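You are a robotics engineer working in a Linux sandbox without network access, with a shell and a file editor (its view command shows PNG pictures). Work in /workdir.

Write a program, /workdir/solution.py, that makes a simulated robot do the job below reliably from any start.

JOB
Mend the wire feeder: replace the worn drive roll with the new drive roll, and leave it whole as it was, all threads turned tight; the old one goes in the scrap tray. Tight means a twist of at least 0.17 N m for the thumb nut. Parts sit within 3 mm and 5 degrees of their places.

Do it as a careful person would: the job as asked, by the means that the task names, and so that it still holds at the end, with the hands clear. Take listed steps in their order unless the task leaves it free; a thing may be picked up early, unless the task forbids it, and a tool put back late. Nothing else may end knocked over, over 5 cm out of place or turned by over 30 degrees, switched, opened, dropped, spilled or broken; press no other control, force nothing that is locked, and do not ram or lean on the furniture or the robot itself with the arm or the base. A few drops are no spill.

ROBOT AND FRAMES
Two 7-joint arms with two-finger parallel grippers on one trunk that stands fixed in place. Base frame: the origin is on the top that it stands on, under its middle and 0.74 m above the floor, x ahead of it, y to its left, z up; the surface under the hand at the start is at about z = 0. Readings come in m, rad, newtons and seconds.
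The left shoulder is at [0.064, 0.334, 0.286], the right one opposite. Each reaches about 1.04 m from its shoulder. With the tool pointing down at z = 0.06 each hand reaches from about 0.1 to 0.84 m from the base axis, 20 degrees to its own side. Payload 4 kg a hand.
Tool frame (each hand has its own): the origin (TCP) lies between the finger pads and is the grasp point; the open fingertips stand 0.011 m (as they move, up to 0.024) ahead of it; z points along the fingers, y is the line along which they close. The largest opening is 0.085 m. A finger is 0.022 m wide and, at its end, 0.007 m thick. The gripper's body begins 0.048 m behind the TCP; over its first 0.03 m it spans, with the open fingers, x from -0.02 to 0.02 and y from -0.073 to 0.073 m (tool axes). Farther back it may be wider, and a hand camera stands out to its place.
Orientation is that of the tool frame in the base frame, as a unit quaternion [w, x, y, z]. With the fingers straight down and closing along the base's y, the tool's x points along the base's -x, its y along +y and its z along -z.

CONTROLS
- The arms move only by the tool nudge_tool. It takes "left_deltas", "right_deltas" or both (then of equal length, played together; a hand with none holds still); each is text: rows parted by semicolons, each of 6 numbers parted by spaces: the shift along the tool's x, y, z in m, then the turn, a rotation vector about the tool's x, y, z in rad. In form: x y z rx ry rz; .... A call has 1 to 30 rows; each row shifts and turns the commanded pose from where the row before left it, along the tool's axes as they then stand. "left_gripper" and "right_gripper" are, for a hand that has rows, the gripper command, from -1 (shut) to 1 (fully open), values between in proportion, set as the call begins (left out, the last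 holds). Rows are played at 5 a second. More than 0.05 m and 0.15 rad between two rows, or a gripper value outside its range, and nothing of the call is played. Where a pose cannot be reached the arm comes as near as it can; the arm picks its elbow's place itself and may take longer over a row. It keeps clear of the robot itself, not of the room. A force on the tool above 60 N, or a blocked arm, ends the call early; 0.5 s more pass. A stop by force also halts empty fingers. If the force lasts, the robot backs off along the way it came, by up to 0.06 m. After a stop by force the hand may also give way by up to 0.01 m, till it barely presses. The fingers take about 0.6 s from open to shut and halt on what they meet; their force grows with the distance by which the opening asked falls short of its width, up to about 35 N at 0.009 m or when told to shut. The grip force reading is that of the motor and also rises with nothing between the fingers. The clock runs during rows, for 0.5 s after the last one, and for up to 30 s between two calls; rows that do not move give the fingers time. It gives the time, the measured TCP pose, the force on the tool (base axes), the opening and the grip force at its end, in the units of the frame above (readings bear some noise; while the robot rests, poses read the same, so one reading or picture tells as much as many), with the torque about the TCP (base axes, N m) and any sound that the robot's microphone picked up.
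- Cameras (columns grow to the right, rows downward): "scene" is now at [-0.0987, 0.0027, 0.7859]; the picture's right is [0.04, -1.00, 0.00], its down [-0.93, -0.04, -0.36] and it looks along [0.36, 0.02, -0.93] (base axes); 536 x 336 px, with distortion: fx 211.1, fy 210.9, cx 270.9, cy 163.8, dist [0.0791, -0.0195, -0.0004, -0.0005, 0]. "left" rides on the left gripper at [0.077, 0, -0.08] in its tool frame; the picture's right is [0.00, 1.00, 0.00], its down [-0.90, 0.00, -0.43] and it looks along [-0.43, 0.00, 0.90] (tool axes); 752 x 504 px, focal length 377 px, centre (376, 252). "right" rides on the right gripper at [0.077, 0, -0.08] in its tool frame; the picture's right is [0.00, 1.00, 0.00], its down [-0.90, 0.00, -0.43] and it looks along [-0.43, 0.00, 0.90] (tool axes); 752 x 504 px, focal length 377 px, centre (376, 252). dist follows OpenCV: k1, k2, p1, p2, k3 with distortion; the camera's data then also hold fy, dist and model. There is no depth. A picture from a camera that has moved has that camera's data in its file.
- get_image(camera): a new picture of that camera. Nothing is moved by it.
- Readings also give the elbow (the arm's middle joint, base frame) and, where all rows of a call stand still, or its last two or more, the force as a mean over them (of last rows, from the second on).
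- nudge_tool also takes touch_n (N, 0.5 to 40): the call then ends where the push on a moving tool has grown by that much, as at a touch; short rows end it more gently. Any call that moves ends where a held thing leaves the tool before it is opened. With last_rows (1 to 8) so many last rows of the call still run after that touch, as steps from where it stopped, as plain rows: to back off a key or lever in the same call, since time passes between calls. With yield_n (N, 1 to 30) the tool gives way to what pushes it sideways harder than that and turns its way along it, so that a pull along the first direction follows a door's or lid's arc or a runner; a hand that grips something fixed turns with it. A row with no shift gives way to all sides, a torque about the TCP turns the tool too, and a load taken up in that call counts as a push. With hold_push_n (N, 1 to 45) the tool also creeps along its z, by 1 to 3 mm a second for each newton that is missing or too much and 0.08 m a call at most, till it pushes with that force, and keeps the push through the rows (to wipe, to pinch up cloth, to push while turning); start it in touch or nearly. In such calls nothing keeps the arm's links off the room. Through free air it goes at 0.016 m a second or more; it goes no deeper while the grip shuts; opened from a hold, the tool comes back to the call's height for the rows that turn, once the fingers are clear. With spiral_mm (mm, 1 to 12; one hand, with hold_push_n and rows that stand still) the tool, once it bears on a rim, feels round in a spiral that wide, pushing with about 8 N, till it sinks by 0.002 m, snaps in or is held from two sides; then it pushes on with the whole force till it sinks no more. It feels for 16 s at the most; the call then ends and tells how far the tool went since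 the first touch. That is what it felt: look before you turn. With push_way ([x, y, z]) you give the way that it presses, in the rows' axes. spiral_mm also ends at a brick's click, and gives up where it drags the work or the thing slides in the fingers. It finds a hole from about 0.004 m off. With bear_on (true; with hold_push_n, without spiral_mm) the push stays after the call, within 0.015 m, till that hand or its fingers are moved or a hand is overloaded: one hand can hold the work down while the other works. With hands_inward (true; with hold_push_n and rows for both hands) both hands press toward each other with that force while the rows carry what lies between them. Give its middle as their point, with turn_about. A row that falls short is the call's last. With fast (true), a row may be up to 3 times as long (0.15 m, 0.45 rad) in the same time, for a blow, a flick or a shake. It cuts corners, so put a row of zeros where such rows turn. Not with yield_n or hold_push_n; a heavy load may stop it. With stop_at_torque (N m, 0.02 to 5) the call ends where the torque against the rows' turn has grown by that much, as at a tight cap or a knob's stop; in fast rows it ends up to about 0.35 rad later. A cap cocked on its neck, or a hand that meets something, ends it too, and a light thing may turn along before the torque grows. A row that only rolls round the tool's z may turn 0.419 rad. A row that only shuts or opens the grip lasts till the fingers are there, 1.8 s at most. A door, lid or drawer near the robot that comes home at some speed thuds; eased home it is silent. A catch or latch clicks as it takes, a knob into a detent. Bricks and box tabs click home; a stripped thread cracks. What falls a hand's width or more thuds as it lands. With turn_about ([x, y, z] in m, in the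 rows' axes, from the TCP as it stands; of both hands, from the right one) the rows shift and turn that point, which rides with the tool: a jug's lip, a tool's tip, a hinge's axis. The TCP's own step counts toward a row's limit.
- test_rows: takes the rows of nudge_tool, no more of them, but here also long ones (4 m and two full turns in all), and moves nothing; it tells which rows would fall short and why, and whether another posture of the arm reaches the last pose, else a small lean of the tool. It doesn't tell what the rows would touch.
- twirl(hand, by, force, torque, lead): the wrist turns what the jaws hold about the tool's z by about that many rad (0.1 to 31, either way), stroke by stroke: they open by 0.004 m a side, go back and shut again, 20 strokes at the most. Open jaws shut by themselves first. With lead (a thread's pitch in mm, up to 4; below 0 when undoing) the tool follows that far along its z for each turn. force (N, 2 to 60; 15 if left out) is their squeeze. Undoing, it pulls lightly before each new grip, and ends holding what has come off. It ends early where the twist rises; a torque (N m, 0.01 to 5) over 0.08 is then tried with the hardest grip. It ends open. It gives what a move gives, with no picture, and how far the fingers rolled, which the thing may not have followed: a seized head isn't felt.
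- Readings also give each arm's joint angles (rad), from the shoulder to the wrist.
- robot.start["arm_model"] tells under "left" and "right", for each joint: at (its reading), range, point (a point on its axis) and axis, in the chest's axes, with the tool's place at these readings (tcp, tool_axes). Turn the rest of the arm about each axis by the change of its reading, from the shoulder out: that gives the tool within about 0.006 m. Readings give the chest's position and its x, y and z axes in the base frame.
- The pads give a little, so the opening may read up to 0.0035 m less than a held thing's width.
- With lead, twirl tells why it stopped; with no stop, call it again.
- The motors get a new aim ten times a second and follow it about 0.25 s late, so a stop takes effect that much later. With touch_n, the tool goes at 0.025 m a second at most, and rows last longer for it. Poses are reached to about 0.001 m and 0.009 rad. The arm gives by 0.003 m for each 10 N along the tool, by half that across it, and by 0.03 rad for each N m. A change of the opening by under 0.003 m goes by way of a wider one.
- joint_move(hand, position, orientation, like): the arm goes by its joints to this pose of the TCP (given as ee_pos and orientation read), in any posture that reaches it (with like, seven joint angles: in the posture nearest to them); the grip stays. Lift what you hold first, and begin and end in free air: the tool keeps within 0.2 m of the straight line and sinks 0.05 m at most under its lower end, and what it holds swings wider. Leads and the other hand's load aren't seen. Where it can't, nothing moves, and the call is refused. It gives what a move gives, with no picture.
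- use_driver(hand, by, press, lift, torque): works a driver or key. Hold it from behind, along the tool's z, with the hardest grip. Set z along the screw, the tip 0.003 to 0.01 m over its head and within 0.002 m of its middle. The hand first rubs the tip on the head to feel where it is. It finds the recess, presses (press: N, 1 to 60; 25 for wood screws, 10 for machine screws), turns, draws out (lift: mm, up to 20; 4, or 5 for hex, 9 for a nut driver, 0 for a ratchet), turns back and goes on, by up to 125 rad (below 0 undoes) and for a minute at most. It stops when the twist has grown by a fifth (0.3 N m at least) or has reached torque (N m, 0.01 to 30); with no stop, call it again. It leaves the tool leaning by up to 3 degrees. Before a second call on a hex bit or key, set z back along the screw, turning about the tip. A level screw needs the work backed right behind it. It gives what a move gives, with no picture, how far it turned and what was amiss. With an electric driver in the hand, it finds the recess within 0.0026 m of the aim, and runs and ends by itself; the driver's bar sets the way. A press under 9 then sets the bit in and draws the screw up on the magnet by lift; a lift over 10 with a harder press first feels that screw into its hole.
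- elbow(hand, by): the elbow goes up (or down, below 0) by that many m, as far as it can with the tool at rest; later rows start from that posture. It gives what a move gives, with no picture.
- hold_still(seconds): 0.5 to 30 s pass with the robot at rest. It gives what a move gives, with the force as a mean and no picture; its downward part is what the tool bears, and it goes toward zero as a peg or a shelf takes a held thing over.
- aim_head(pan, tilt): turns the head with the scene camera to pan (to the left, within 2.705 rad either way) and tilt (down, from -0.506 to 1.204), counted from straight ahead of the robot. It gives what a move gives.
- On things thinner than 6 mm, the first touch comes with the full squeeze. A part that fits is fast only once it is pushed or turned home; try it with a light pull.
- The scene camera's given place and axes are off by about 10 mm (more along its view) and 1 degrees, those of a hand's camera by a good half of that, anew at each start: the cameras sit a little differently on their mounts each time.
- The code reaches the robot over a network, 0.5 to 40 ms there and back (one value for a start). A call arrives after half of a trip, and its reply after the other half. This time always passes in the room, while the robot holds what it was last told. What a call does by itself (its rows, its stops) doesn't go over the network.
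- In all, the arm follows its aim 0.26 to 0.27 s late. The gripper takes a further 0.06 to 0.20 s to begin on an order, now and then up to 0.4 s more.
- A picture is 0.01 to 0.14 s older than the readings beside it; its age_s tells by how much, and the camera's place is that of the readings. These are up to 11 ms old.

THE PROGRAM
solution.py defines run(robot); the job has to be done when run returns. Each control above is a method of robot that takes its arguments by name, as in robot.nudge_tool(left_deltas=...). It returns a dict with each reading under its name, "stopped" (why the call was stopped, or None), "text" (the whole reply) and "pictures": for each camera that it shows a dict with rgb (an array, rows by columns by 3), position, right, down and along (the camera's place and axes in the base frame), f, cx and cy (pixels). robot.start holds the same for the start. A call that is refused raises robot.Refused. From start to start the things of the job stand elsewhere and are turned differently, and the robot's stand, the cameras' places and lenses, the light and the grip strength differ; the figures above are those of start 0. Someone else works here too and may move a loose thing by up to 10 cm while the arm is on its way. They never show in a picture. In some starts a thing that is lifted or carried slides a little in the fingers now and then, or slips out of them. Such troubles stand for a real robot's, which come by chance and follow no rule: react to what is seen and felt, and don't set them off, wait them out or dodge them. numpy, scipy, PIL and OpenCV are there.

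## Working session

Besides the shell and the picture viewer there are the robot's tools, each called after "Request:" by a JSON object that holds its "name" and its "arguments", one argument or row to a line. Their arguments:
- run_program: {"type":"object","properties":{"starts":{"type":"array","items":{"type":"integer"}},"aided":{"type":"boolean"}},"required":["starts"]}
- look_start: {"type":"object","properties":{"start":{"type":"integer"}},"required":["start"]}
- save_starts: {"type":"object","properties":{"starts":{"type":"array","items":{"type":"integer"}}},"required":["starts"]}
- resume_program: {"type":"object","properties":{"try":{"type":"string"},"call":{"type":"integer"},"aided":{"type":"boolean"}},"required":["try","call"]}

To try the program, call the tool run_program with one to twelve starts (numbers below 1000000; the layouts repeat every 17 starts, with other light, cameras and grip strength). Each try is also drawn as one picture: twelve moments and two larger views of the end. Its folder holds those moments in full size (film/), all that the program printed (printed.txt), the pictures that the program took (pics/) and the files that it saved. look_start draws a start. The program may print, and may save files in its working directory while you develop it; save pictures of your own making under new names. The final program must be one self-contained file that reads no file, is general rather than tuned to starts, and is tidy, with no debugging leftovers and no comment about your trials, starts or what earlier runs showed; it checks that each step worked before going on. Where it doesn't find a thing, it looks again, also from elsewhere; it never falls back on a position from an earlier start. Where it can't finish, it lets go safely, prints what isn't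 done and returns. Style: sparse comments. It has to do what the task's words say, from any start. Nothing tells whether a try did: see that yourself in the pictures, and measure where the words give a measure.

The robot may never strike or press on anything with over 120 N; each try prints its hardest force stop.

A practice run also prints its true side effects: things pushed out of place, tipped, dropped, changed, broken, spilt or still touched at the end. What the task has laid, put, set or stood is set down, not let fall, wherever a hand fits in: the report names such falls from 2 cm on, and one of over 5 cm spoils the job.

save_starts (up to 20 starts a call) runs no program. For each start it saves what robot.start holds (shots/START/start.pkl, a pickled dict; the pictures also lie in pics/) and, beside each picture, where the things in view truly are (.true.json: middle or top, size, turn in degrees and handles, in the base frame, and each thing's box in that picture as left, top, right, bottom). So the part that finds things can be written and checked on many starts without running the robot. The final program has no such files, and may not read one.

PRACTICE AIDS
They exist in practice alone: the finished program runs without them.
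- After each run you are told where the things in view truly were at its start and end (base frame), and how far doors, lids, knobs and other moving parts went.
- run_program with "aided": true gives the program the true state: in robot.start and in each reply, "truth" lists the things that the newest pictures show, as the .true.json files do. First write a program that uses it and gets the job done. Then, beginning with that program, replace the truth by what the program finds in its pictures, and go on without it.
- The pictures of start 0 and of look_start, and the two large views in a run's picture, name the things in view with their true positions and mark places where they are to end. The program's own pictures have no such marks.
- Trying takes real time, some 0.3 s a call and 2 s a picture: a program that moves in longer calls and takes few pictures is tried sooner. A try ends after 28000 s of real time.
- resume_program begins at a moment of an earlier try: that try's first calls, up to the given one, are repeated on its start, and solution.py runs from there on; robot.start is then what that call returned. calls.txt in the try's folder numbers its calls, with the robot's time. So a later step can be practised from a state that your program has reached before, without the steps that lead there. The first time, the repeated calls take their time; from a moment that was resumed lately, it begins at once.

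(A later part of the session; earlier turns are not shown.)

View /workdir/pics/a.png

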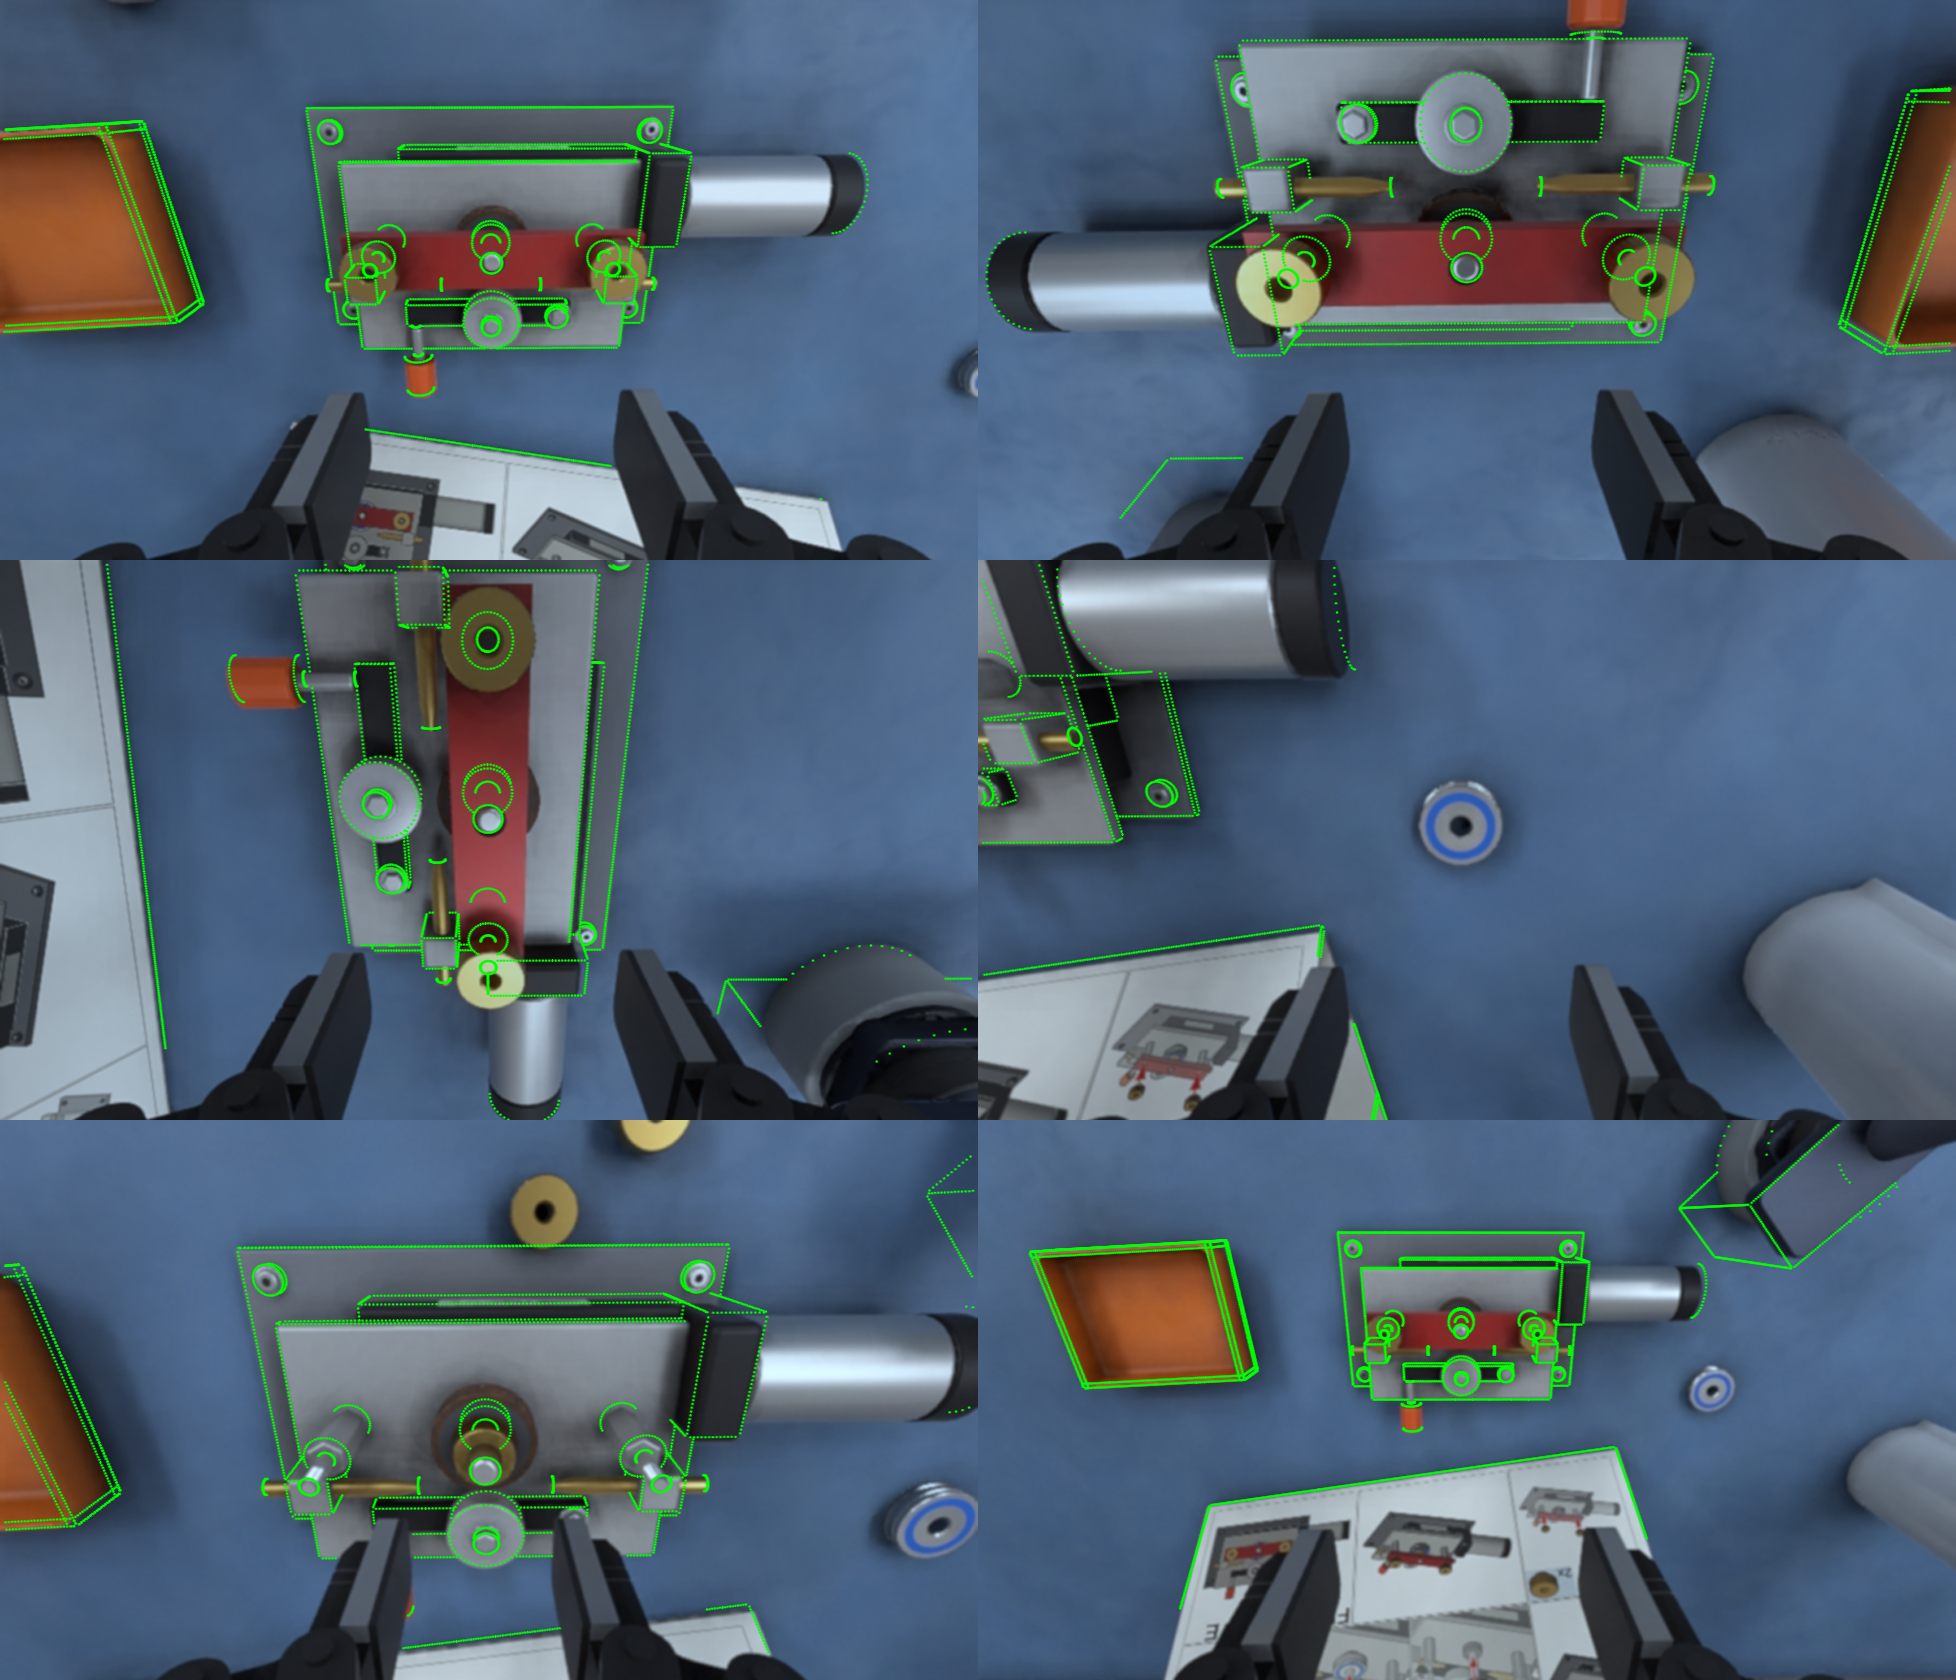

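```bash
cd /workdir && ls -la . src && cat src/a_geometry.py src/b_models.py
```

```text
.:
total 168
drwxr-xr-x  7 agent agent  4096 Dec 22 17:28 .
drwxr-xr-x 22 root  root   4096 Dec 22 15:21 ..
-rw-r--r--  1 agent agent 39409 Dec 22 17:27 calls.log
-rw-r--r--  1 agent agent  1560 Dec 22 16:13 col.py
-rw-r--r--  1 agent agent   638 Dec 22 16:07 cond.py
-rw-r--r--  1 agent agent   934 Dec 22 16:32 dev.py
-rw-r--r--  1 agent agent   645 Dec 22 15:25 dump.py
-rw-r--r--  1 agent agent  1233 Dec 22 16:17 e.py
-rw-r--r--  1 agent agent  3253 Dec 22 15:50 lib0.py
-rw-r--r--  1 agent agent  9043 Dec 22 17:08 mock.py
-rw-r--r--  1 agent agent   519 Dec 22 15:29 mont.py
drwxr-xr-x  2 agent agent  4096 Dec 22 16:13 pics
drwxr-xr-x 10 agent agent  4096 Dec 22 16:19 runs
drwxr-xr-x 39 agent agent  4096 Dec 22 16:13 shots
-rw-r--r--  1 agent agent   625 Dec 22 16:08 sm.py
-rw-r--r--  1 agent agent  4486 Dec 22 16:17 solution.py
drwxr-xr-x  2 agent agent  4096 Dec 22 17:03 src
drwxr-xr-x  3 agent agent  4096 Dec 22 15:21 start0
-rw-r--r--  1 agent agent  1331 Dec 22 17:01 t_cal.py
-rw-r--r--  1 agent agent  1135 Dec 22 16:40 t_crop.py
-rw-r--r--  1 agent agent  1871 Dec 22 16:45 t_dim.py
-rw-r--r--  1 agent agent   587 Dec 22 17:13 t_f.py
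-rw-r--r--  1 agent agent  2112 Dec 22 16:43 t_fit.py
-rw-r--r--  1 agent agent  1144 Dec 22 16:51 t_lay.py
-rw-r--r--  1 agent agent  1224 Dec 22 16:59 t_m2.py
-rw-r--r--  1 agent agent   663 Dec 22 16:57 t_mast.py
-rw-r--r--  1 agent agent   539 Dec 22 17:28 t_ov.py
-rw-r--r--  1 agent agent   616 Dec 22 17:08 t_plan.py
-rw-r--r--  1 agent agent  1161 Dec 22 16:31 t_scene.py
-rw-r--r--  1 agent agent  1865 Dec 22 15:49 tri.py

src:
total 108
drwxr-xr-x 2 agent agent  4096 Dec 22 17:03 .
drwxr-xr-x 7 agent agent  4096 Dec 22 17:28 ..
-rw-r--r-- 1 agent agent  6636 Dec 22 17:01 a_geometry.py
-rw-r--r-- 1 agent agent  4437 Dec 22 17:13 b_models.py
-rw-r--r-- 1 agent agent 16023 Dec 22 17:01 c_vision.py
-rw-r--r-- 1 agent agent  9686 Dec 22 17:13 d_arm.py
-rw-r--r-- 1 agent agent  4186 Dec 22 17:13 e_bench.py
-rw-r--r-- 1 agent agent  9091 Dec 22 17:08 f_eyes.py
-rw-r--r-- 1 agent agent  9983 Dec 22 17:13 g_hands.py
-rw-r--r-- 1 agent agent 14220 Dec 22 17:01 h_job.py
-rw-r--r-- 1 agent agent  4104 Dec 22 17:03 z_debug.py
"""Replace the drive roll of a wire feeder, working from camera pictures and touch."""

from functools import partial
from itertools import product

import cv2
import numpy as np
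from scipy import ndimage
from scipy.optimize import least_squares
from scipy.spatial.transform import Rotation

MM = 0.001
X, Y, Z = np.eye(3)
norm = np.linalg.norm


class Stuck(Exception):
    """A step cannot be done."""


class Slipped(Stuck):
    """The held part has left the fingers."""


# ---------------------------------------------------------------- geometry

def turn(vector):
    return Rotation.from_rotvec(vector).as_matrix()


def turn_vector(matrix):
    return Rotation.from_matrix(matrix).as_rotvec()


def frame(position=(0, 0, 0), axes=None):
    pose = np.eye(4)
    pose[:3, 3] = position
    if axes is not None:
        pose[:3, :3] = axes
    return pose


def flat(x, y, yaw, z=0.0):
    return frame((x, y, z), turn(Z * yaw))


def apply(pose, points):
    return np.asarray(points) @ pose[:3, :3].T + pose[:3, 3]


def inverse(pose):
    return frame(-pose[:3, :3].T @ pose[:3, 3], pose[:3, :3].T)


def raised(pose, by):
    return frame(Z * by) @ pose


def backed(pose, by):
    return pose @ frame(-Z * by)


def apart(pose, other):
    return norm(pose[:3, 3] - other[:3, 3])


def unit(vector):
    return vector / np.maximum(norm(vector, axis=-1, keepdims=True), 1e-12)


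def wrap(angle):
    return (angle + np.pi) % (2 * np.pi) - np.pi


def yaw_of(pose):
    return np.arctan2(pose[1, 0], pose[0, 0])


def tilt_of(pose):
    return np.arccos(np.clip(pose[2, 2], -1, 1))


def swing(start, end):
    """Shortest turn vector from one direction to another."""
    axis = np.cross(start, end)
    return unit(axis) * np.arctan2(norm(axis), start @ end)


def grid(*axes):
    return np.stack(np.meshgrid(*axes, indexing="ij"), -1).reshape(-1, len(axes))


def circle(radius, z, count=48, x=0.0):
    angle = np.arange(count) * 2 * np.pi / count
    out = np.c_[np.cos(angle), np.sin(angle), np.zeros(count)]
    return out * radius + (x, 0, z), np.cross(Z, out)


class Solid:
    """A box, or a cylinder about its own z, given by its pose and half sizes."""

    def __init__(self, pose, half, is_round=False, colour=None):
        self.pose, self.half = pose, np.asarray(half, float)
        self.is_round, self.colour = is_round, colour

    def moved(self, pose, grown=0.0):
        return Solid(pose @ self.pose, self.half + grown, self.is_round, self.colour)

    def local(self, points):
        return (points - self.pose[:3, 3]) @ self.pose[:3, :3]

    def distance(self, points):
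        p = self.local(points)
        gap = np.abs(p) - self.half
        if self.is_round:
            gap = np.c_[np.hypot(p[:, 0], p[:, 1]) - self.half[0], gap[:, 2]]
        return norm(np.maximum(gap, 0), axis=1) + np.minimum(gap.max(1), 0)

    def hit(self, eye, rays):
        """Distance along each ray to the surface; infinite where it misses."""
        o, d = self.local(eye), rays @ self.pose[:3, :3] + 1e-12
        near, far = -np.inf, np.inf
        for i in (2,) if self.is_round else (0, 1, 2):
            middle, span = -o[..., i] / d[..., i], self.half[i] / np.abs(d[..., i])
            near, far = np.maximum(near, middle - span), np.minimum(far, middle + span)
        if self.is_round:
            a = d[..., 0] ** 2 + d[..., 1] ** 2
            b = o[..., 0] * d[..., 0] + o[..., 1] * d[..., 1]
            root = b * b - a * (o[..., 0] ** 2 + o[..., 1] ** 2 - self.half[0] ** 2)
            span = np.sqrt(np.maximum(root, 0))
            near, far = np.maximum(near, (-b - span) / a), np.minimum(far, (span - b) / a)
        return np.where((near < far) & (near > 0), near, np.inf)

    def surface(self, step):
        p = grid(*(np.linspace(-1, 1, int(np.ceil(2 * h / step)) + 1) for h in self.half))
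        p = p[np.abs(p).max(1) > 0.999]
        if self.is_round:
            p[:, :2] = unit(p[:, :2]) * np.abs(p[:, :2]).max(1, keepdims=True)
        return apply(self.pose, p * self.half)

    def edges(self, step=3 * MM, bevel=0.6 * MM):
        """Points on the edges and the edges' directions there."""
        if self.is_round:
            lines = [circle(self.half[0], side * (self.half[2] - bevel)) for side in (-1, 1)]
        else:
            lines = []
            for i, h in enumerate(self.half):
                along = np.linspace(-h, h, int(2 * h / step) + 2)[1:-1]
                points = grid(*(along if j == i else (-k, k) for j, k in enumerate(self.half)))
                lines.append((points, np.tile(np.eye(3)[i], (len(points), 1))))
        points, ways = map(np.vstack, zip(*lines))
        return apply(self.pose, points), ways @ self.pose[:3, :3].T


def box(xs, ys, zs, colour=None):
    ends = np.array([xs, ys, zs]) * MM
    return Solid(frame(ends.mean(1)), np.ptp(ends, axis=1) / 2, colour=colour)


def rod(start, end, radius, colour=None):
    start, end = np.array(start) * MM, np.array(end) * MM
    pose = frame((start + end) / 2, turn(swing(Z, unit(end - start))))
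    return Solid(pose, (radius * MM, radius * MM, norm(end - start) / 2), True, colour)


def post(x, y, zs, radius, colour=None):
    return rod((x, y, zs[0]), (x, y, zs[1]), radius, colour)


def placed(solids, pose, grown=0.0):
    return [solid.moved(pose, grown) for solid in solids]


def depth(solids, eye, rays):
    nearest = np.full(rays.shape[:-1], np.inf)
    for solid in solids:
        nearest = np.minimum(nearest, solid.hit(eye, rays))
    return nearest


def clearance(points, solids, enough=0.08):
    """Least distance of the points from the solids, counted up to `enough`."""
    low, high = points.min(0), points.max(0)
    least = enough
    for solid in solids:
        reach = np.abs(solid.pose[:3, :3]) @ solid.half + max(least, 0)
        middle = solid.pose[:3, 3]
        if (middle - reach < high).all() and (middle + reach > low).all():
            least = min(least, solid.distance(points).min())
    return least


def anneal(score, spread, rounds=12, count=120):
    """Maximise a batched score of an offset vector by sampling ever more narrowly."""
    rng = np.random.default_rng(0)
    spread = np.asarray(spread, float)
    best, shape = np.zeros(len(spread)), np.eye(len(spread))
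    for _ in range(rounds):
        trials = np.vstack([best, rng.multivariate_normal(best, shape, count)])
        scores = score(trials * spread)
        order = np.argsort(-scores)
        elite = trials[order[:count // 6]] - best
        best, shape = trials[order[0]], 0.3 * shape + 0.7 * elite.T @ elite / len(elite)
    return best * spread, scores[order[0]]


# ---------------------------------------------------------------- shapes (mm)

# The feeder's frame: origin on the bench under the shaft, x along the bridge, y toward the idler.
BASE_PLATE = box((-100, 100), (-65, 65), (0, 4))
TOP_PLATE = box((-78, 78), (-40, 68), (27, 33))
IDLER = post(0, 42, (42, 54), 15)
KNOB = rod((43, 68, 41), (43, 92, 41), 8, "orange")
MOTOR = rod((-190, -22, 25), (-96, -22, 25), 21)
PINS = [post(0, 0, (42, 76.5), 5), post(-55, 0, (66.5, 86), 3), post(55, 0, (66.5, 86), 3)]
FEEDER = [
    BASE_PLATE, TOP_PLATE, IDLER, KNOB, MOTOR, *PINS,
    box((-76, 48), (-46, 20), (4, 27)),
    box((-96, -76), (-46, 0), (2, 50)),
    box((-43, 48), (35.5, 48.5), (33, 42)),
    rod((43, 48, 41), (43, 68, 41), 2.5),
    post(0, 0, (33, 42), 10), post(0, 42, (54, 59), 5), post(-37, 42, (42, 47), 6),
    *(post(x, y, (4, 9), 6) for x, y in product((-88, 88), (-53, 53))),
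    *(post(55 * s, 0, (33, 66.5), 8) for s in (-1, 1)),
    *(box((60 * s, 76 * s), (14, 29), (33, 56)) for s in (-1, 1)),
    *(rod((26 * s, 21, 48), (88 * s, 21, 48), 3.2, "brass") for s in (-1, 1)),
]
TRAY_FLOOR = 4 * MM
TRAY = [
    box((-70, 70), (-55, 55), (0, 4), "orange"),
    *(box((66 * s, 70 * s), (-55, 55), (0, 30), "orange") for s in (-1, 1)),
    *(box((-70, 70), (51 * s, 55 * s), (0, 30), "orange") for s in (-1, 1)),
]
# The leaflet's frame lies in the middle of its lower front edge; the sheet leans back along y.
SHEET = frame(axes=turn(X * 1.10))
LEAFLET = [box((-210, 210), (0, 297), (-4, 0)).moved(SHEET),
           box((-210, 210), (70, 135), (0, 135)), box((-210, 210), (130, 195), (0, 260))]
WALL = [box((-1500, 1500), (0, 500), (-100, 1500))]
TABLE = box((-2000, 2000), (-2000, 2000), (-500, 0))
MAST = [post(0, 0, (0, 70), 50), box((-110, 78), (-26, 26), (0, 107)),
        rod((5, 0, 100), (-150, 0, 750), 25)]


class Shape:
    """A loose part. Its frame lies in the middle of the band where it is gripped, z up."""

    def __init__(self, solids, holes, ring=None):
        self.solids, self.colour = solids, solids[0].colour
        self.is_round = solids[0].is_round
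        self.holes = np.array(holes) * MM
        self.ring = ring and np.array(ring) * MM
        self.width, self.band = 2 * solids[0].half[1], solids[0].half[2]
        self.points = np.vstack([solid.surface(4 * MM) for solid in solids])
        self.foot = -self.points[:, 2].min()
        self.radius = norm(self.points, axis=1).max()
        self.reversible = len(solids) == 1
        marks = list(self.holes) + [(0, r * MM) for r in ring or ()]
        lines = [solid.edges() for solid in solids]
        lines += [circle(r, z, 24 if r < 8 * MM else 48, x)
                  for x, r in marks for z in (self.band, -self.foot)]
        self.edges = tuple(map(np.vstack, zip(*lines)))

    def coloured(self, points):
        """Whether the surface has the part's telling colour at these points."""
        if self.ring is None:
            return np.ones(points.shape[:-1], bool)
        radius = np.hypot(points[..., 0], points[..., 1])
        on_ring = (radius > self.ring[0]) & (radius < self.ring[1])
        return on_ring if self.colour == "blue" else ~on_ring


NUT = Shape([post(0, 0, (-5.6, 5.6), 12.35, "brass"), post(0, 0, (-11.1, -5.6), 7.2, "brass")],
            [(0, 4)])
BRIDGE = Shape([box((-70, 70), (-13, 13), (-5, 5), "red")], [(-55, 3.8), (0, 5.5), (55, 3.8)])
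COLLAR = Shape([post(0, 0, (-6, 6), 11, "brass")], [(0, 6)])
NEW_ROLL = Shape([post(0, 0, (-6, 6), 20, "blue")], [(0, 5.8)], ring=(12.5, 17))
WORN_ROLL = Shape([post(0, 0, (-6, 6), 20, "rust")], [(0, 5.5)], ring=(12.5, 17))


def finger_length(opening):
    """How far the fingertips stand ahead of the TCP."""
    return np.interp(opening / MM, (0, 25, 40, 50, 60, 72, 85),
                     (23.9, 23.8, 22.5, 21.0, 18.9, 15.6, 11.0)) * MM


def finger_solids(opening):
    half, tip = opening / 2 / MM, finger_length(opening) / MM
    sizes = ((11, 0, 7, 0, 38), (9, 0, 13.5, 6, 45), (20, 1, 17, 39, 62), (14, 1, 26, 43, 62),
             (14, 1, 38, 47, 62), (20, 0, 46, 58, 95))
    return [box((-x, x), (s * (half + inner), s * (half + outer)), (tip - back, tip - front))
            for x, inner, outer, front, back in sizes for s in (-1, 1)]


WRIST = 0.309
HAND_BODY = np.vstack([solid.surface(20 * MM) for solid in (
    box((-38, 38), (-64, 64), (-142, -75)),
    box((35, 98), (-25, 25), (-110, -72)),
    post(0, 0, (-350, -142), 48))])
```

```bash
cd /workdir && cat src/c_vision.py
```

```text
# ---------------------------------------------------------------- vision

def camera_pose(picture):
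    axes = np.c_[picture["right"], picture["down"], picture["along"]]
    return frame(picture["position"], turn(turn_vector(axes)))


class View:
    """One picture: its camera, its colour classes and what of the hand is in front of it."""

    def __init__(self, picture, mount=None, fingers=()):
        self.given = camera_pose(picture)
        self.mount = np.eye(4) if mount is None else mount
        self.fingers = list(fingers)
        self.focal = np.array([picture["f"], picture.get("fy", picture["f"])])
        self.centre = np.array([picture["cx"], picture["cy"]]) - 0.5
        self.bend = np.asarray(picture.get("dist", (0, 0)))[:2]
        self.rgb = cv2.GaussianBlur(picture["rgb"].astype(np.float32), (0, 0), 0.7)
        self.masks = self.classify()

    def classify(self):
        """Colour classes, with the blue mat as the reference for cast and brightness."""
        blue = np.log((self.rgb[..., 2] + 6) / (self.rgb[..., 0] + 6))
        lit = self.rgb[..., 2] > 45
        mode = np.percentile(blue[lit], 92)
        for _ in range(10):
            mat = lit & (np.abs(blue - mode) < 0.08)
            mode = np.median(blue[mat])
        self.rgb *= np.float32((70, 95, 128)) / np.median(self.rgb[mat], axis=0)
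        r, g, b = np.moveaxis(self.rgb + 6, -1, 0)
        warm, yellow = np.log(r / g), np.log(g / b)
        return {
            "mat": (np.abs(warm + yellow + 0.6) < 0.21) & (np.abs(warm - yellow) < 0.15) & (b > 45),
            "paper": (r > 115) & (warm + yellow > -0.36),
            "blue": (yellow < -0.44) & (warm + yellow < -0.8) & (b > 50),
            "red": (warm > 0.25) & (yellow < 0.25 * warm - 0.05) & (r > 40),
            "brass": (yellow > np.where(g > 200, 0.05, 0.12)) & (warm < 0.55 * yellow) & (g > 25),
            "orange": (warm > 0.25) & (yellow > 0.22) & (warm > 0.55 * yellow) & (r > 70),
            "rust": (warm > 0.09) & (warm < 0.45) & (yellow > 0.2 * warm) & (yellow < 1.2 * warm)
                    & (yellow < 0.33) & (r < 150),
        }

    @property
    def pose(self):
        return self.given @ self.mount

    @property
    def eye(self):
        return self.pose[:3, 3]

    def stretch(self, xy):
        r2 = (xy ** 2).sum(-1, keepdims=True).clip(0, 3)
        return 1 + self.bend[0] * r2 + self.bend[1] * r2 ** 2

    def project(self, points, pose=None):
        p = apply(inverse(self.pose if pose is None else pose), points)
        xy = p[..., :2] / np.maximum(p[..., 2:], 1e-3)
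        return xy * self.stretch(xy) * self.focal + self.centre

    def rays(self, pixels):
        xy = bent = (np.asarray(pixels) - self.centre) / self.focal
        for _ in range(6):
            xy = bent / self.stretch(xy)
        return unit(np.concatenate([xy, np.ones_like(xy[..., :1])], -1)) @ self.pose[:3, :3].T

    def on_level(self, pixels, z):
        rays = self.rays(pixels)
        return self.eye + rays * (z - self.eye[2]) / np.minimum(rays[..., 2:], -1e-3)

    def scale(self, point):
        """Pixels per metre at a point."""
        return self.focal[0] / max(apply(inverse(self.pose), point)[2], 0.02)

    def inside(self, pixels, margin=0):
        size = np.array(self.rgb.shape[1::-1])
        return ((pixels >= margin) & (pixels <= size - 1 - margin)).all(-1)

    def shows(self, colour, points, outside=0.5):
        pixels = np.moveaxis(self.project(points)[..., ::-1], -1, 0)
        return ndimage.map_coordinates(np.float32(self.masks[colour]), pixels, order=1, cval=outside)

    def sees(self, points, solids, slack=1.1 * MM):
        way = points - self.eye
        nearest = depth(solids + self.fingers, self.eye, unit(way))
        return self.inside(self.project(points), 3) & (nearest > norm(way, axis=-1) - slack)

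    def blobs(self, colour, explained=(), least=6):
        """Pixel lists of the patches of one colour that none of the given solids covers."""
        mask = self.masks[colour].copy()
        pixels = np.argwhere(mask)
        covered = np.isfinite(depth(explained, self.eye, self.rays(pixels[:, ::-1])))
        mask[tuple(pixels[covered].T)] = False
        labels, _ = ndimage.label(ndimage.binary_dilation(mask, iterations=2))
        labels *= mask
        sizes = np.bincount(labels.ravel())
        return [np.argwhere(labels == i)[:, ::-1] for i in np.argsort(-sizes)[:20]
                if i and sizes[i] >= least]

    def match_edges(self, points, ways, reach):
        """For model edge points: normals in the picture, matched pixels, and which were found."""
        pixels = self.project(points)
        normals = unit(self.project(points + ways * 1e-4) - pixels)[:, ::-1] * (1, -1)
        steps = np.arange(-reach - 1, reach + 1.01, 0.25)
        probes = np.float32(pixels[:, None] + normals[:, None] * steps[:, None])
        strips = cv2.remap(self.rgb, probes[..., 0], probes[..., 1], cv2.INTER_CUBIC,
                           borderMode=cv2.BORDER_REPLICATE)
        slope = ndimage.gaussian_filter1d(strips, 2, axis=1, order=1, mode="nearest") * 4
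        grey = slope.mean(2, keepdims=True)
        strength = norm(slope - 0.5 * grey, axis=2)
        peaks = (strength == ndimage.maximum_filter1d(strength, 5, axis=1)) & (np.abs(steps) < reach)
        merit = peaks * (strength > 2.5) * np.sqrt(strength) * np.exp(-(steps / reach) ** 2)
        best = merit.argmax(1)
        return normals, pixels + normals * steps[best, None], merit.max(1) > 0


def spread_flat(places, points):
    """The points at each of many (x, y, yaw) places."""
    x, y, yaw = places.T[:, :, None]
    c, s = np.cos(yaw), np.sin(yaw)
    u, v, z = points.T
    return np.stack([x + c * u - s * v, y + s * u + c * v, z + 0 * x], -1)


def match_pattern(view, pattern, starts, spread):
    """Best place on the bench for a pattern of (colour, weight, points), and its score of 0 to 1."""
    def score(places):
        total = 0
        for colour, weight, points in pattern:
            share = view.shows(colour, spread_flat(places, points)).mean(1)
            total = total + (weight * share if weight > 0 else -weight * (1 - share))
        return total / sum(abs(weight) for _, weight, _ in pattern)

    if not len(starts):
        return None, 0.0
    starts = np.array(starts)
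    results = []
    for start in starts[np.argsort(-score(starts))[:6]]:
        offset, value = anneal(lambda d: score(start + d), spread, 10, 90)
        results.append((flat(*(start + offset)), value))
    return max(results, key=lambda result: result[1])


def patch(xs, ys, z, counts=(9, 5)):
    return grid(np.linspace(*xs, counts[0]), np.linspace(*ys, counts[1]), [z]) * MM


def outline(x, y, z):
    return np.vstack([patch((-x, x), (-y, y), z, (12, 2)), patch((-x, x), (-y, y), z, (2, 10))])


def spot_feeder(view):
    pattern = [
        ("red", 3, np.vstack([patch((12 * s, 36 * s), (-9, 9), 76, (5, 4)) for s in (-1, 1)])),
        ("red", -1, patch((-40, 40), (-26, 26), 72, (9, 2))),
        ("brass", 2, np.vstack([circle(8 * MM, 92 * MM, 10, x * MM)[0] for x in (-55, 55)])),
        ("orange", 1, patch((41, 47), (82, 95), 44, (2, 3))),
        ("mat", -1, outline(90, 56, 4)),
        ("mat", -1, patch((-180, -105), (-32, -12), 35)),
        ("mat", 2, np.vstack([patch((-90, 110), (-90, -90), 0, (12, 1)),
                              patch((125, 150), (-60, 60), 0, (2, 6))])),
    ]
    starts = [(*view.on_level(blob.mean(0), 0.075)[:2], yaw)
              for blob in view.blobs("red") for yaw in np.arange(0, 2 * np.pi, 0.1)]
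    return match_pattern(view, pattern, starts, (0.008, 0.008, 0.08))


def spot_tray(view):
    pattern = [("orange", 1, patch((-55, 55), (-40, 40), 15)), ("orange", 1, outline(63, 48, 28)),
               ("orange", -1, outline(82, 67, 20)), ("mat", -2, outline(66, 51, 28))]
    starts = [(*view.on_level(blob.mean(0), 0.015)[:2], yaw)
              for blob in view.blobs("orange", least=40) for yaw in np.arange(0, np.pi, 0.15)]
    return match_pattern(view, pattern, starts, (0.015, 0.015, 0.1))


def spot_leaflet(view, feeder):
    rim = np.vstack([patch((-200, 200), (6, 6), 0, (20, 1)), patch((-203, 203), (6, 140), 0, (2, 8))])
    around = np.vstack([patch((-200, 200), (-10, -10), 0, (20, 1)),
                        apply(SHEET, patch((-222, 222), (0, 60), 0, (2, 6)))])
    face = apply(SHEET, patch((-200, 200), (10, 285), 0, (9, 7)))
    pattern = [("paper", 1, face), ("mat", -1, face), ("paper", 1, apply(SHEET, rim)),
               ("mat", 1.5, around)]
    span = np.arange(-0.5, 0.5, 0.02)
    starts = grid(span, span, np.arange(-0.9, 0.91, 0.15)) + (*feeder[:2, 3], yaw_of(feeder))
    return match_pattern(view, pattern, starts, (0.015, 0.015, 0.08))


def spot_wall(view, feeder):
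    """The wall stands along the mat's far edge, behind the feeder."""
    pixels = np.argwhere(ndimage.binary_opening(view.masks["mat"], iterations=2))[:, ::-1]
    back = apply(inverse(feeder), view.on_level(pixels, 0))[:, 1]
    counts, limits = np.histogram(back, np.arange(0.2, 2, 0.01))
    return feeder @ frame(Y * (limits[np.argmax(counts < 10)] - 0.01))


def spot_specks(view, solids):
    """Places of small, contrasty things on the mat, the likeliest first."""
    grey = np.log(view.rgb[..., 0] + 20)
    detail = cv2.GaussianBlur(np.abs(grey - ndimage.median_filter(grey, 13)), (0, 0), 2.0)
    share = cv2.GaussianBlur(np.float32(view.masks["mat"] | view.masks["blue"]), (0, 0), 6.0)
    detail *= np.clip((share - 0.3) / 0.4, 0, 1)
    peaks = np.argwhere((detail == ndimage.maximum_filter(detail, 7)) & (detail > 0.04))
    peaks = peaks[np.argsort(-detail[tuple(peaks.T)])]
    points = view.on_level(peaks[:, ::-1], 0.01)
    return points[view.sees(points, solids) & (norm(points, axis=1) < 0.9) & (points[:, 0] > -0.1)]


def nudged(offset):
    return frame(offset[:3], turn(offset[3:]))


def fit_edges(views, model, spread, reaches):
    """Fit an offset vector so that the model's edges meet those in the pictures.

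    model(offset, view) gives the camera's pose and the thing's pose, edges and hiding solids.
    Returns the offset and the share of the visible edge points that agree with it.
    """
    spread = np.asarray(spread, float)
    scaled = np.zeros(len(spread))

    def misses(trial):
        gaps = []
        for view, points, normals, found in matches:
            camera, pose = model(trial * spread, view)[:2]
            gaps.append(((view.project(apply(pose, points), camera) - found) * normals).sum(1))
        return np.concatenate(gaps)

    for reach in reaches:
        matches, count = [], 0
        for view in views:
            camera, pose, (points, ways), own, others = model(scaled * spread, view)
            seen_at = view.pose @ inverse(camera) @ pose
            shown = view.sees(apply(seen_at, points), placed(own, seen_at) + others)
            if shown.any():
                normals, found, ok = view.match_edges(apply(seen_at, points[shown]),
                                                      ways[shown] @ seen_at[:3, :3].T, reach)
                matches.append((view, points[shown][ok], normals[ok], found[ok]))
                count += shown.sum()
        if count < 12:
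            return scaled * spread, 0.0
        for _ in range(4):
            weights = 1 / np.sqrt(1 + (misses(scaled) / (0.25 * reach)) ** 2)
            scaled = least_squares(lambda x: np.r_[0.5 * weights * misses(x), x], scaled,
                                   method="lm", max_nfev=60).x
    return scaled * spread, (np.abs(misses(scaled)) < 1.2).sum() / count


def rough_mount(views, feeder):
    """Mount and feeder place under which the two nuts appear where each picture shows them."""
    marks = np.array([(-55, 0, 93), (55, 0, 93), (0, 0, 76.5)]) * MM
    pattern = [("red", 1, np.vstack([patch((10 * s, 34 * s), (-12, 12), 76.5) for s in (-1, 1)])),
               ("brass", 2, np.vstack([circle(r * MM, 93 * MM, 16, x * MM)[0]
                                       for x in (-55, 55) for r in (6, 9, 11, 12)]))]
    seen = [view.project(apply(match_pattern(view, pattern, [(*feeder[:2, 3], yaw_of(feeder))],
                                             (0.01, 0.01, 0.05))[0], marks)) for view in views]
    spread = np.r_[[0.004] * 3, [0.008] * 3, 0.02, 0.02, 0.1]

    def misses(scaled):
        offset = scaled * spread
        points = apply(feeder @ flat(*offset[6:]), marks)
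        gaps = [view.project(points, view.given @ nudged(offset[:6])) - pixels
                for view, pixels in zip(views, seen)]
        return np.r_[np.ravel(gaps) / 3, scaled]

    offset = least_squares(misses, np.zeros(9), loss="soft_l1").x * spread
    return nudged(offset[:6]), feeder @ flat(*offset[6:])


def calibrate(views, mount, feeder, fitted):
    """Fit the camera's mount and the feeder's place to several pictures of it."""
    solids = FEEDER + [solid for shape, seat in fitted for solid in placed(shape.solids, seat)]
    lines = [solid.edges(5 * MM) for solid in (BASE_PLATE, TOP_PLATE, IDLER)]
    lines += [(apply(seat, shape.edges[0]), shape.edges[1]) for shape, seat in fitted]
    edges = tuple(map(np.vstack, zip(*lines)))

    def model(offset, view):
        return view.given @ mount @ nudged(offset[:6]), feeder @ flat(*offset[6:]), edges, solids, []

    spread = np.r_[[0.004] * 3, [0.008] * 3, 0.01, 0.01, 0.05]
    offset, agreement = fit_edges(views, model, spread, (10, 7, 5, 3, 3, 2))
    return mount @ nudged(offset[:6]), feeder @ flat(*offset[6:]), agreement


def shifted(pose, offsets, axes):
    """The pose after each of many shifts and turns about its origin, given in these axes."""
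    poses = np.tile(pose, (len(offsets), 1, 1))
    poses[:, :3, 3] += offsets[:, :3] @ axes.T
    poses[:, :3, :3] = turn(offsets[:, 3:] @ axes.T) @ pose[:3, :3]
    return poses


def overlap(shape, views, point, others):
    """A batched score of poses near a point: how well the part covers the pixels of its colour."""
    twins = placed([solid for solid in others if solid.colour == shape.colour], np.eye(4), MM)
    samples = []
    for view in views:
        half = (shape.radius + 12 * MM) * view.scale(point)
        span = np.linspace(-half, half, 34 if shape.is_round else 50)
        pixels = np.rint(grid(span, span) + view.project(point)).astype(int)
        pixels = pixels[view.inside(pixels)]
        rays, shown = view.rays(pixels), view.masks[shape.colour][pixels[:, 1], pixels[:, 0]]
        stray = shown & np.isinf(depth(twins, view.eye, rays))
        samples.append((view.eye, rays, depth(others + view.fingers, view.eye, rays), shown, stray))

    def score(poses):
        right, wrong = 0, 1
        for eye, rays, limit, shown, stray in samples:
            origin, ways = (eye - poses[:, None, :3, 3]) @ poses[:, :3, :3], rays @ poses[:, :3, :3]
            reach = depth(shape.solids, origin, ways)
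            covers = (reach < limit + 2 * MM) & shape.coloured(
                origin + ways * np.minimum(reach, 9)[..., None])
            right = right + (covers & stray).sum(1)
            wrong = wrong + (stray & ~covers).sum(1) + 0.6 * (covers & ~shown).sum(1)
        return right / (right + wrong)

    return score


def fit_part(shape, views, guess, spread, others, axes=np.eye(3)):
    """The part's pose near a guess, and how well colours and edges bear it out (0 to 1)."""
    score = overlap(shape, views, guess[:3, 3], others)
    offset, _ = anneal(lambda trials: score(shifted(guess, trials, axes)), spread, 9, 72)
    results = []
    for start in (guess, shifted(guess, offset[None], axes)[0]):
        def model(trial, view):
            return view.pose, shifted(start, trial[None], axes)[0], shape.edges, shape.solids, others

        offset, agreement = fit_edges(views, model, spread, (6, 4, 3, 2, 2))
        pose = shifted(start, offset[None], axes)
        results.append((pose[0], np.sqrt(agreement * score(pose)[0])))
    return results[int(results[1][1] > results[0][1] + 0.01)]
```

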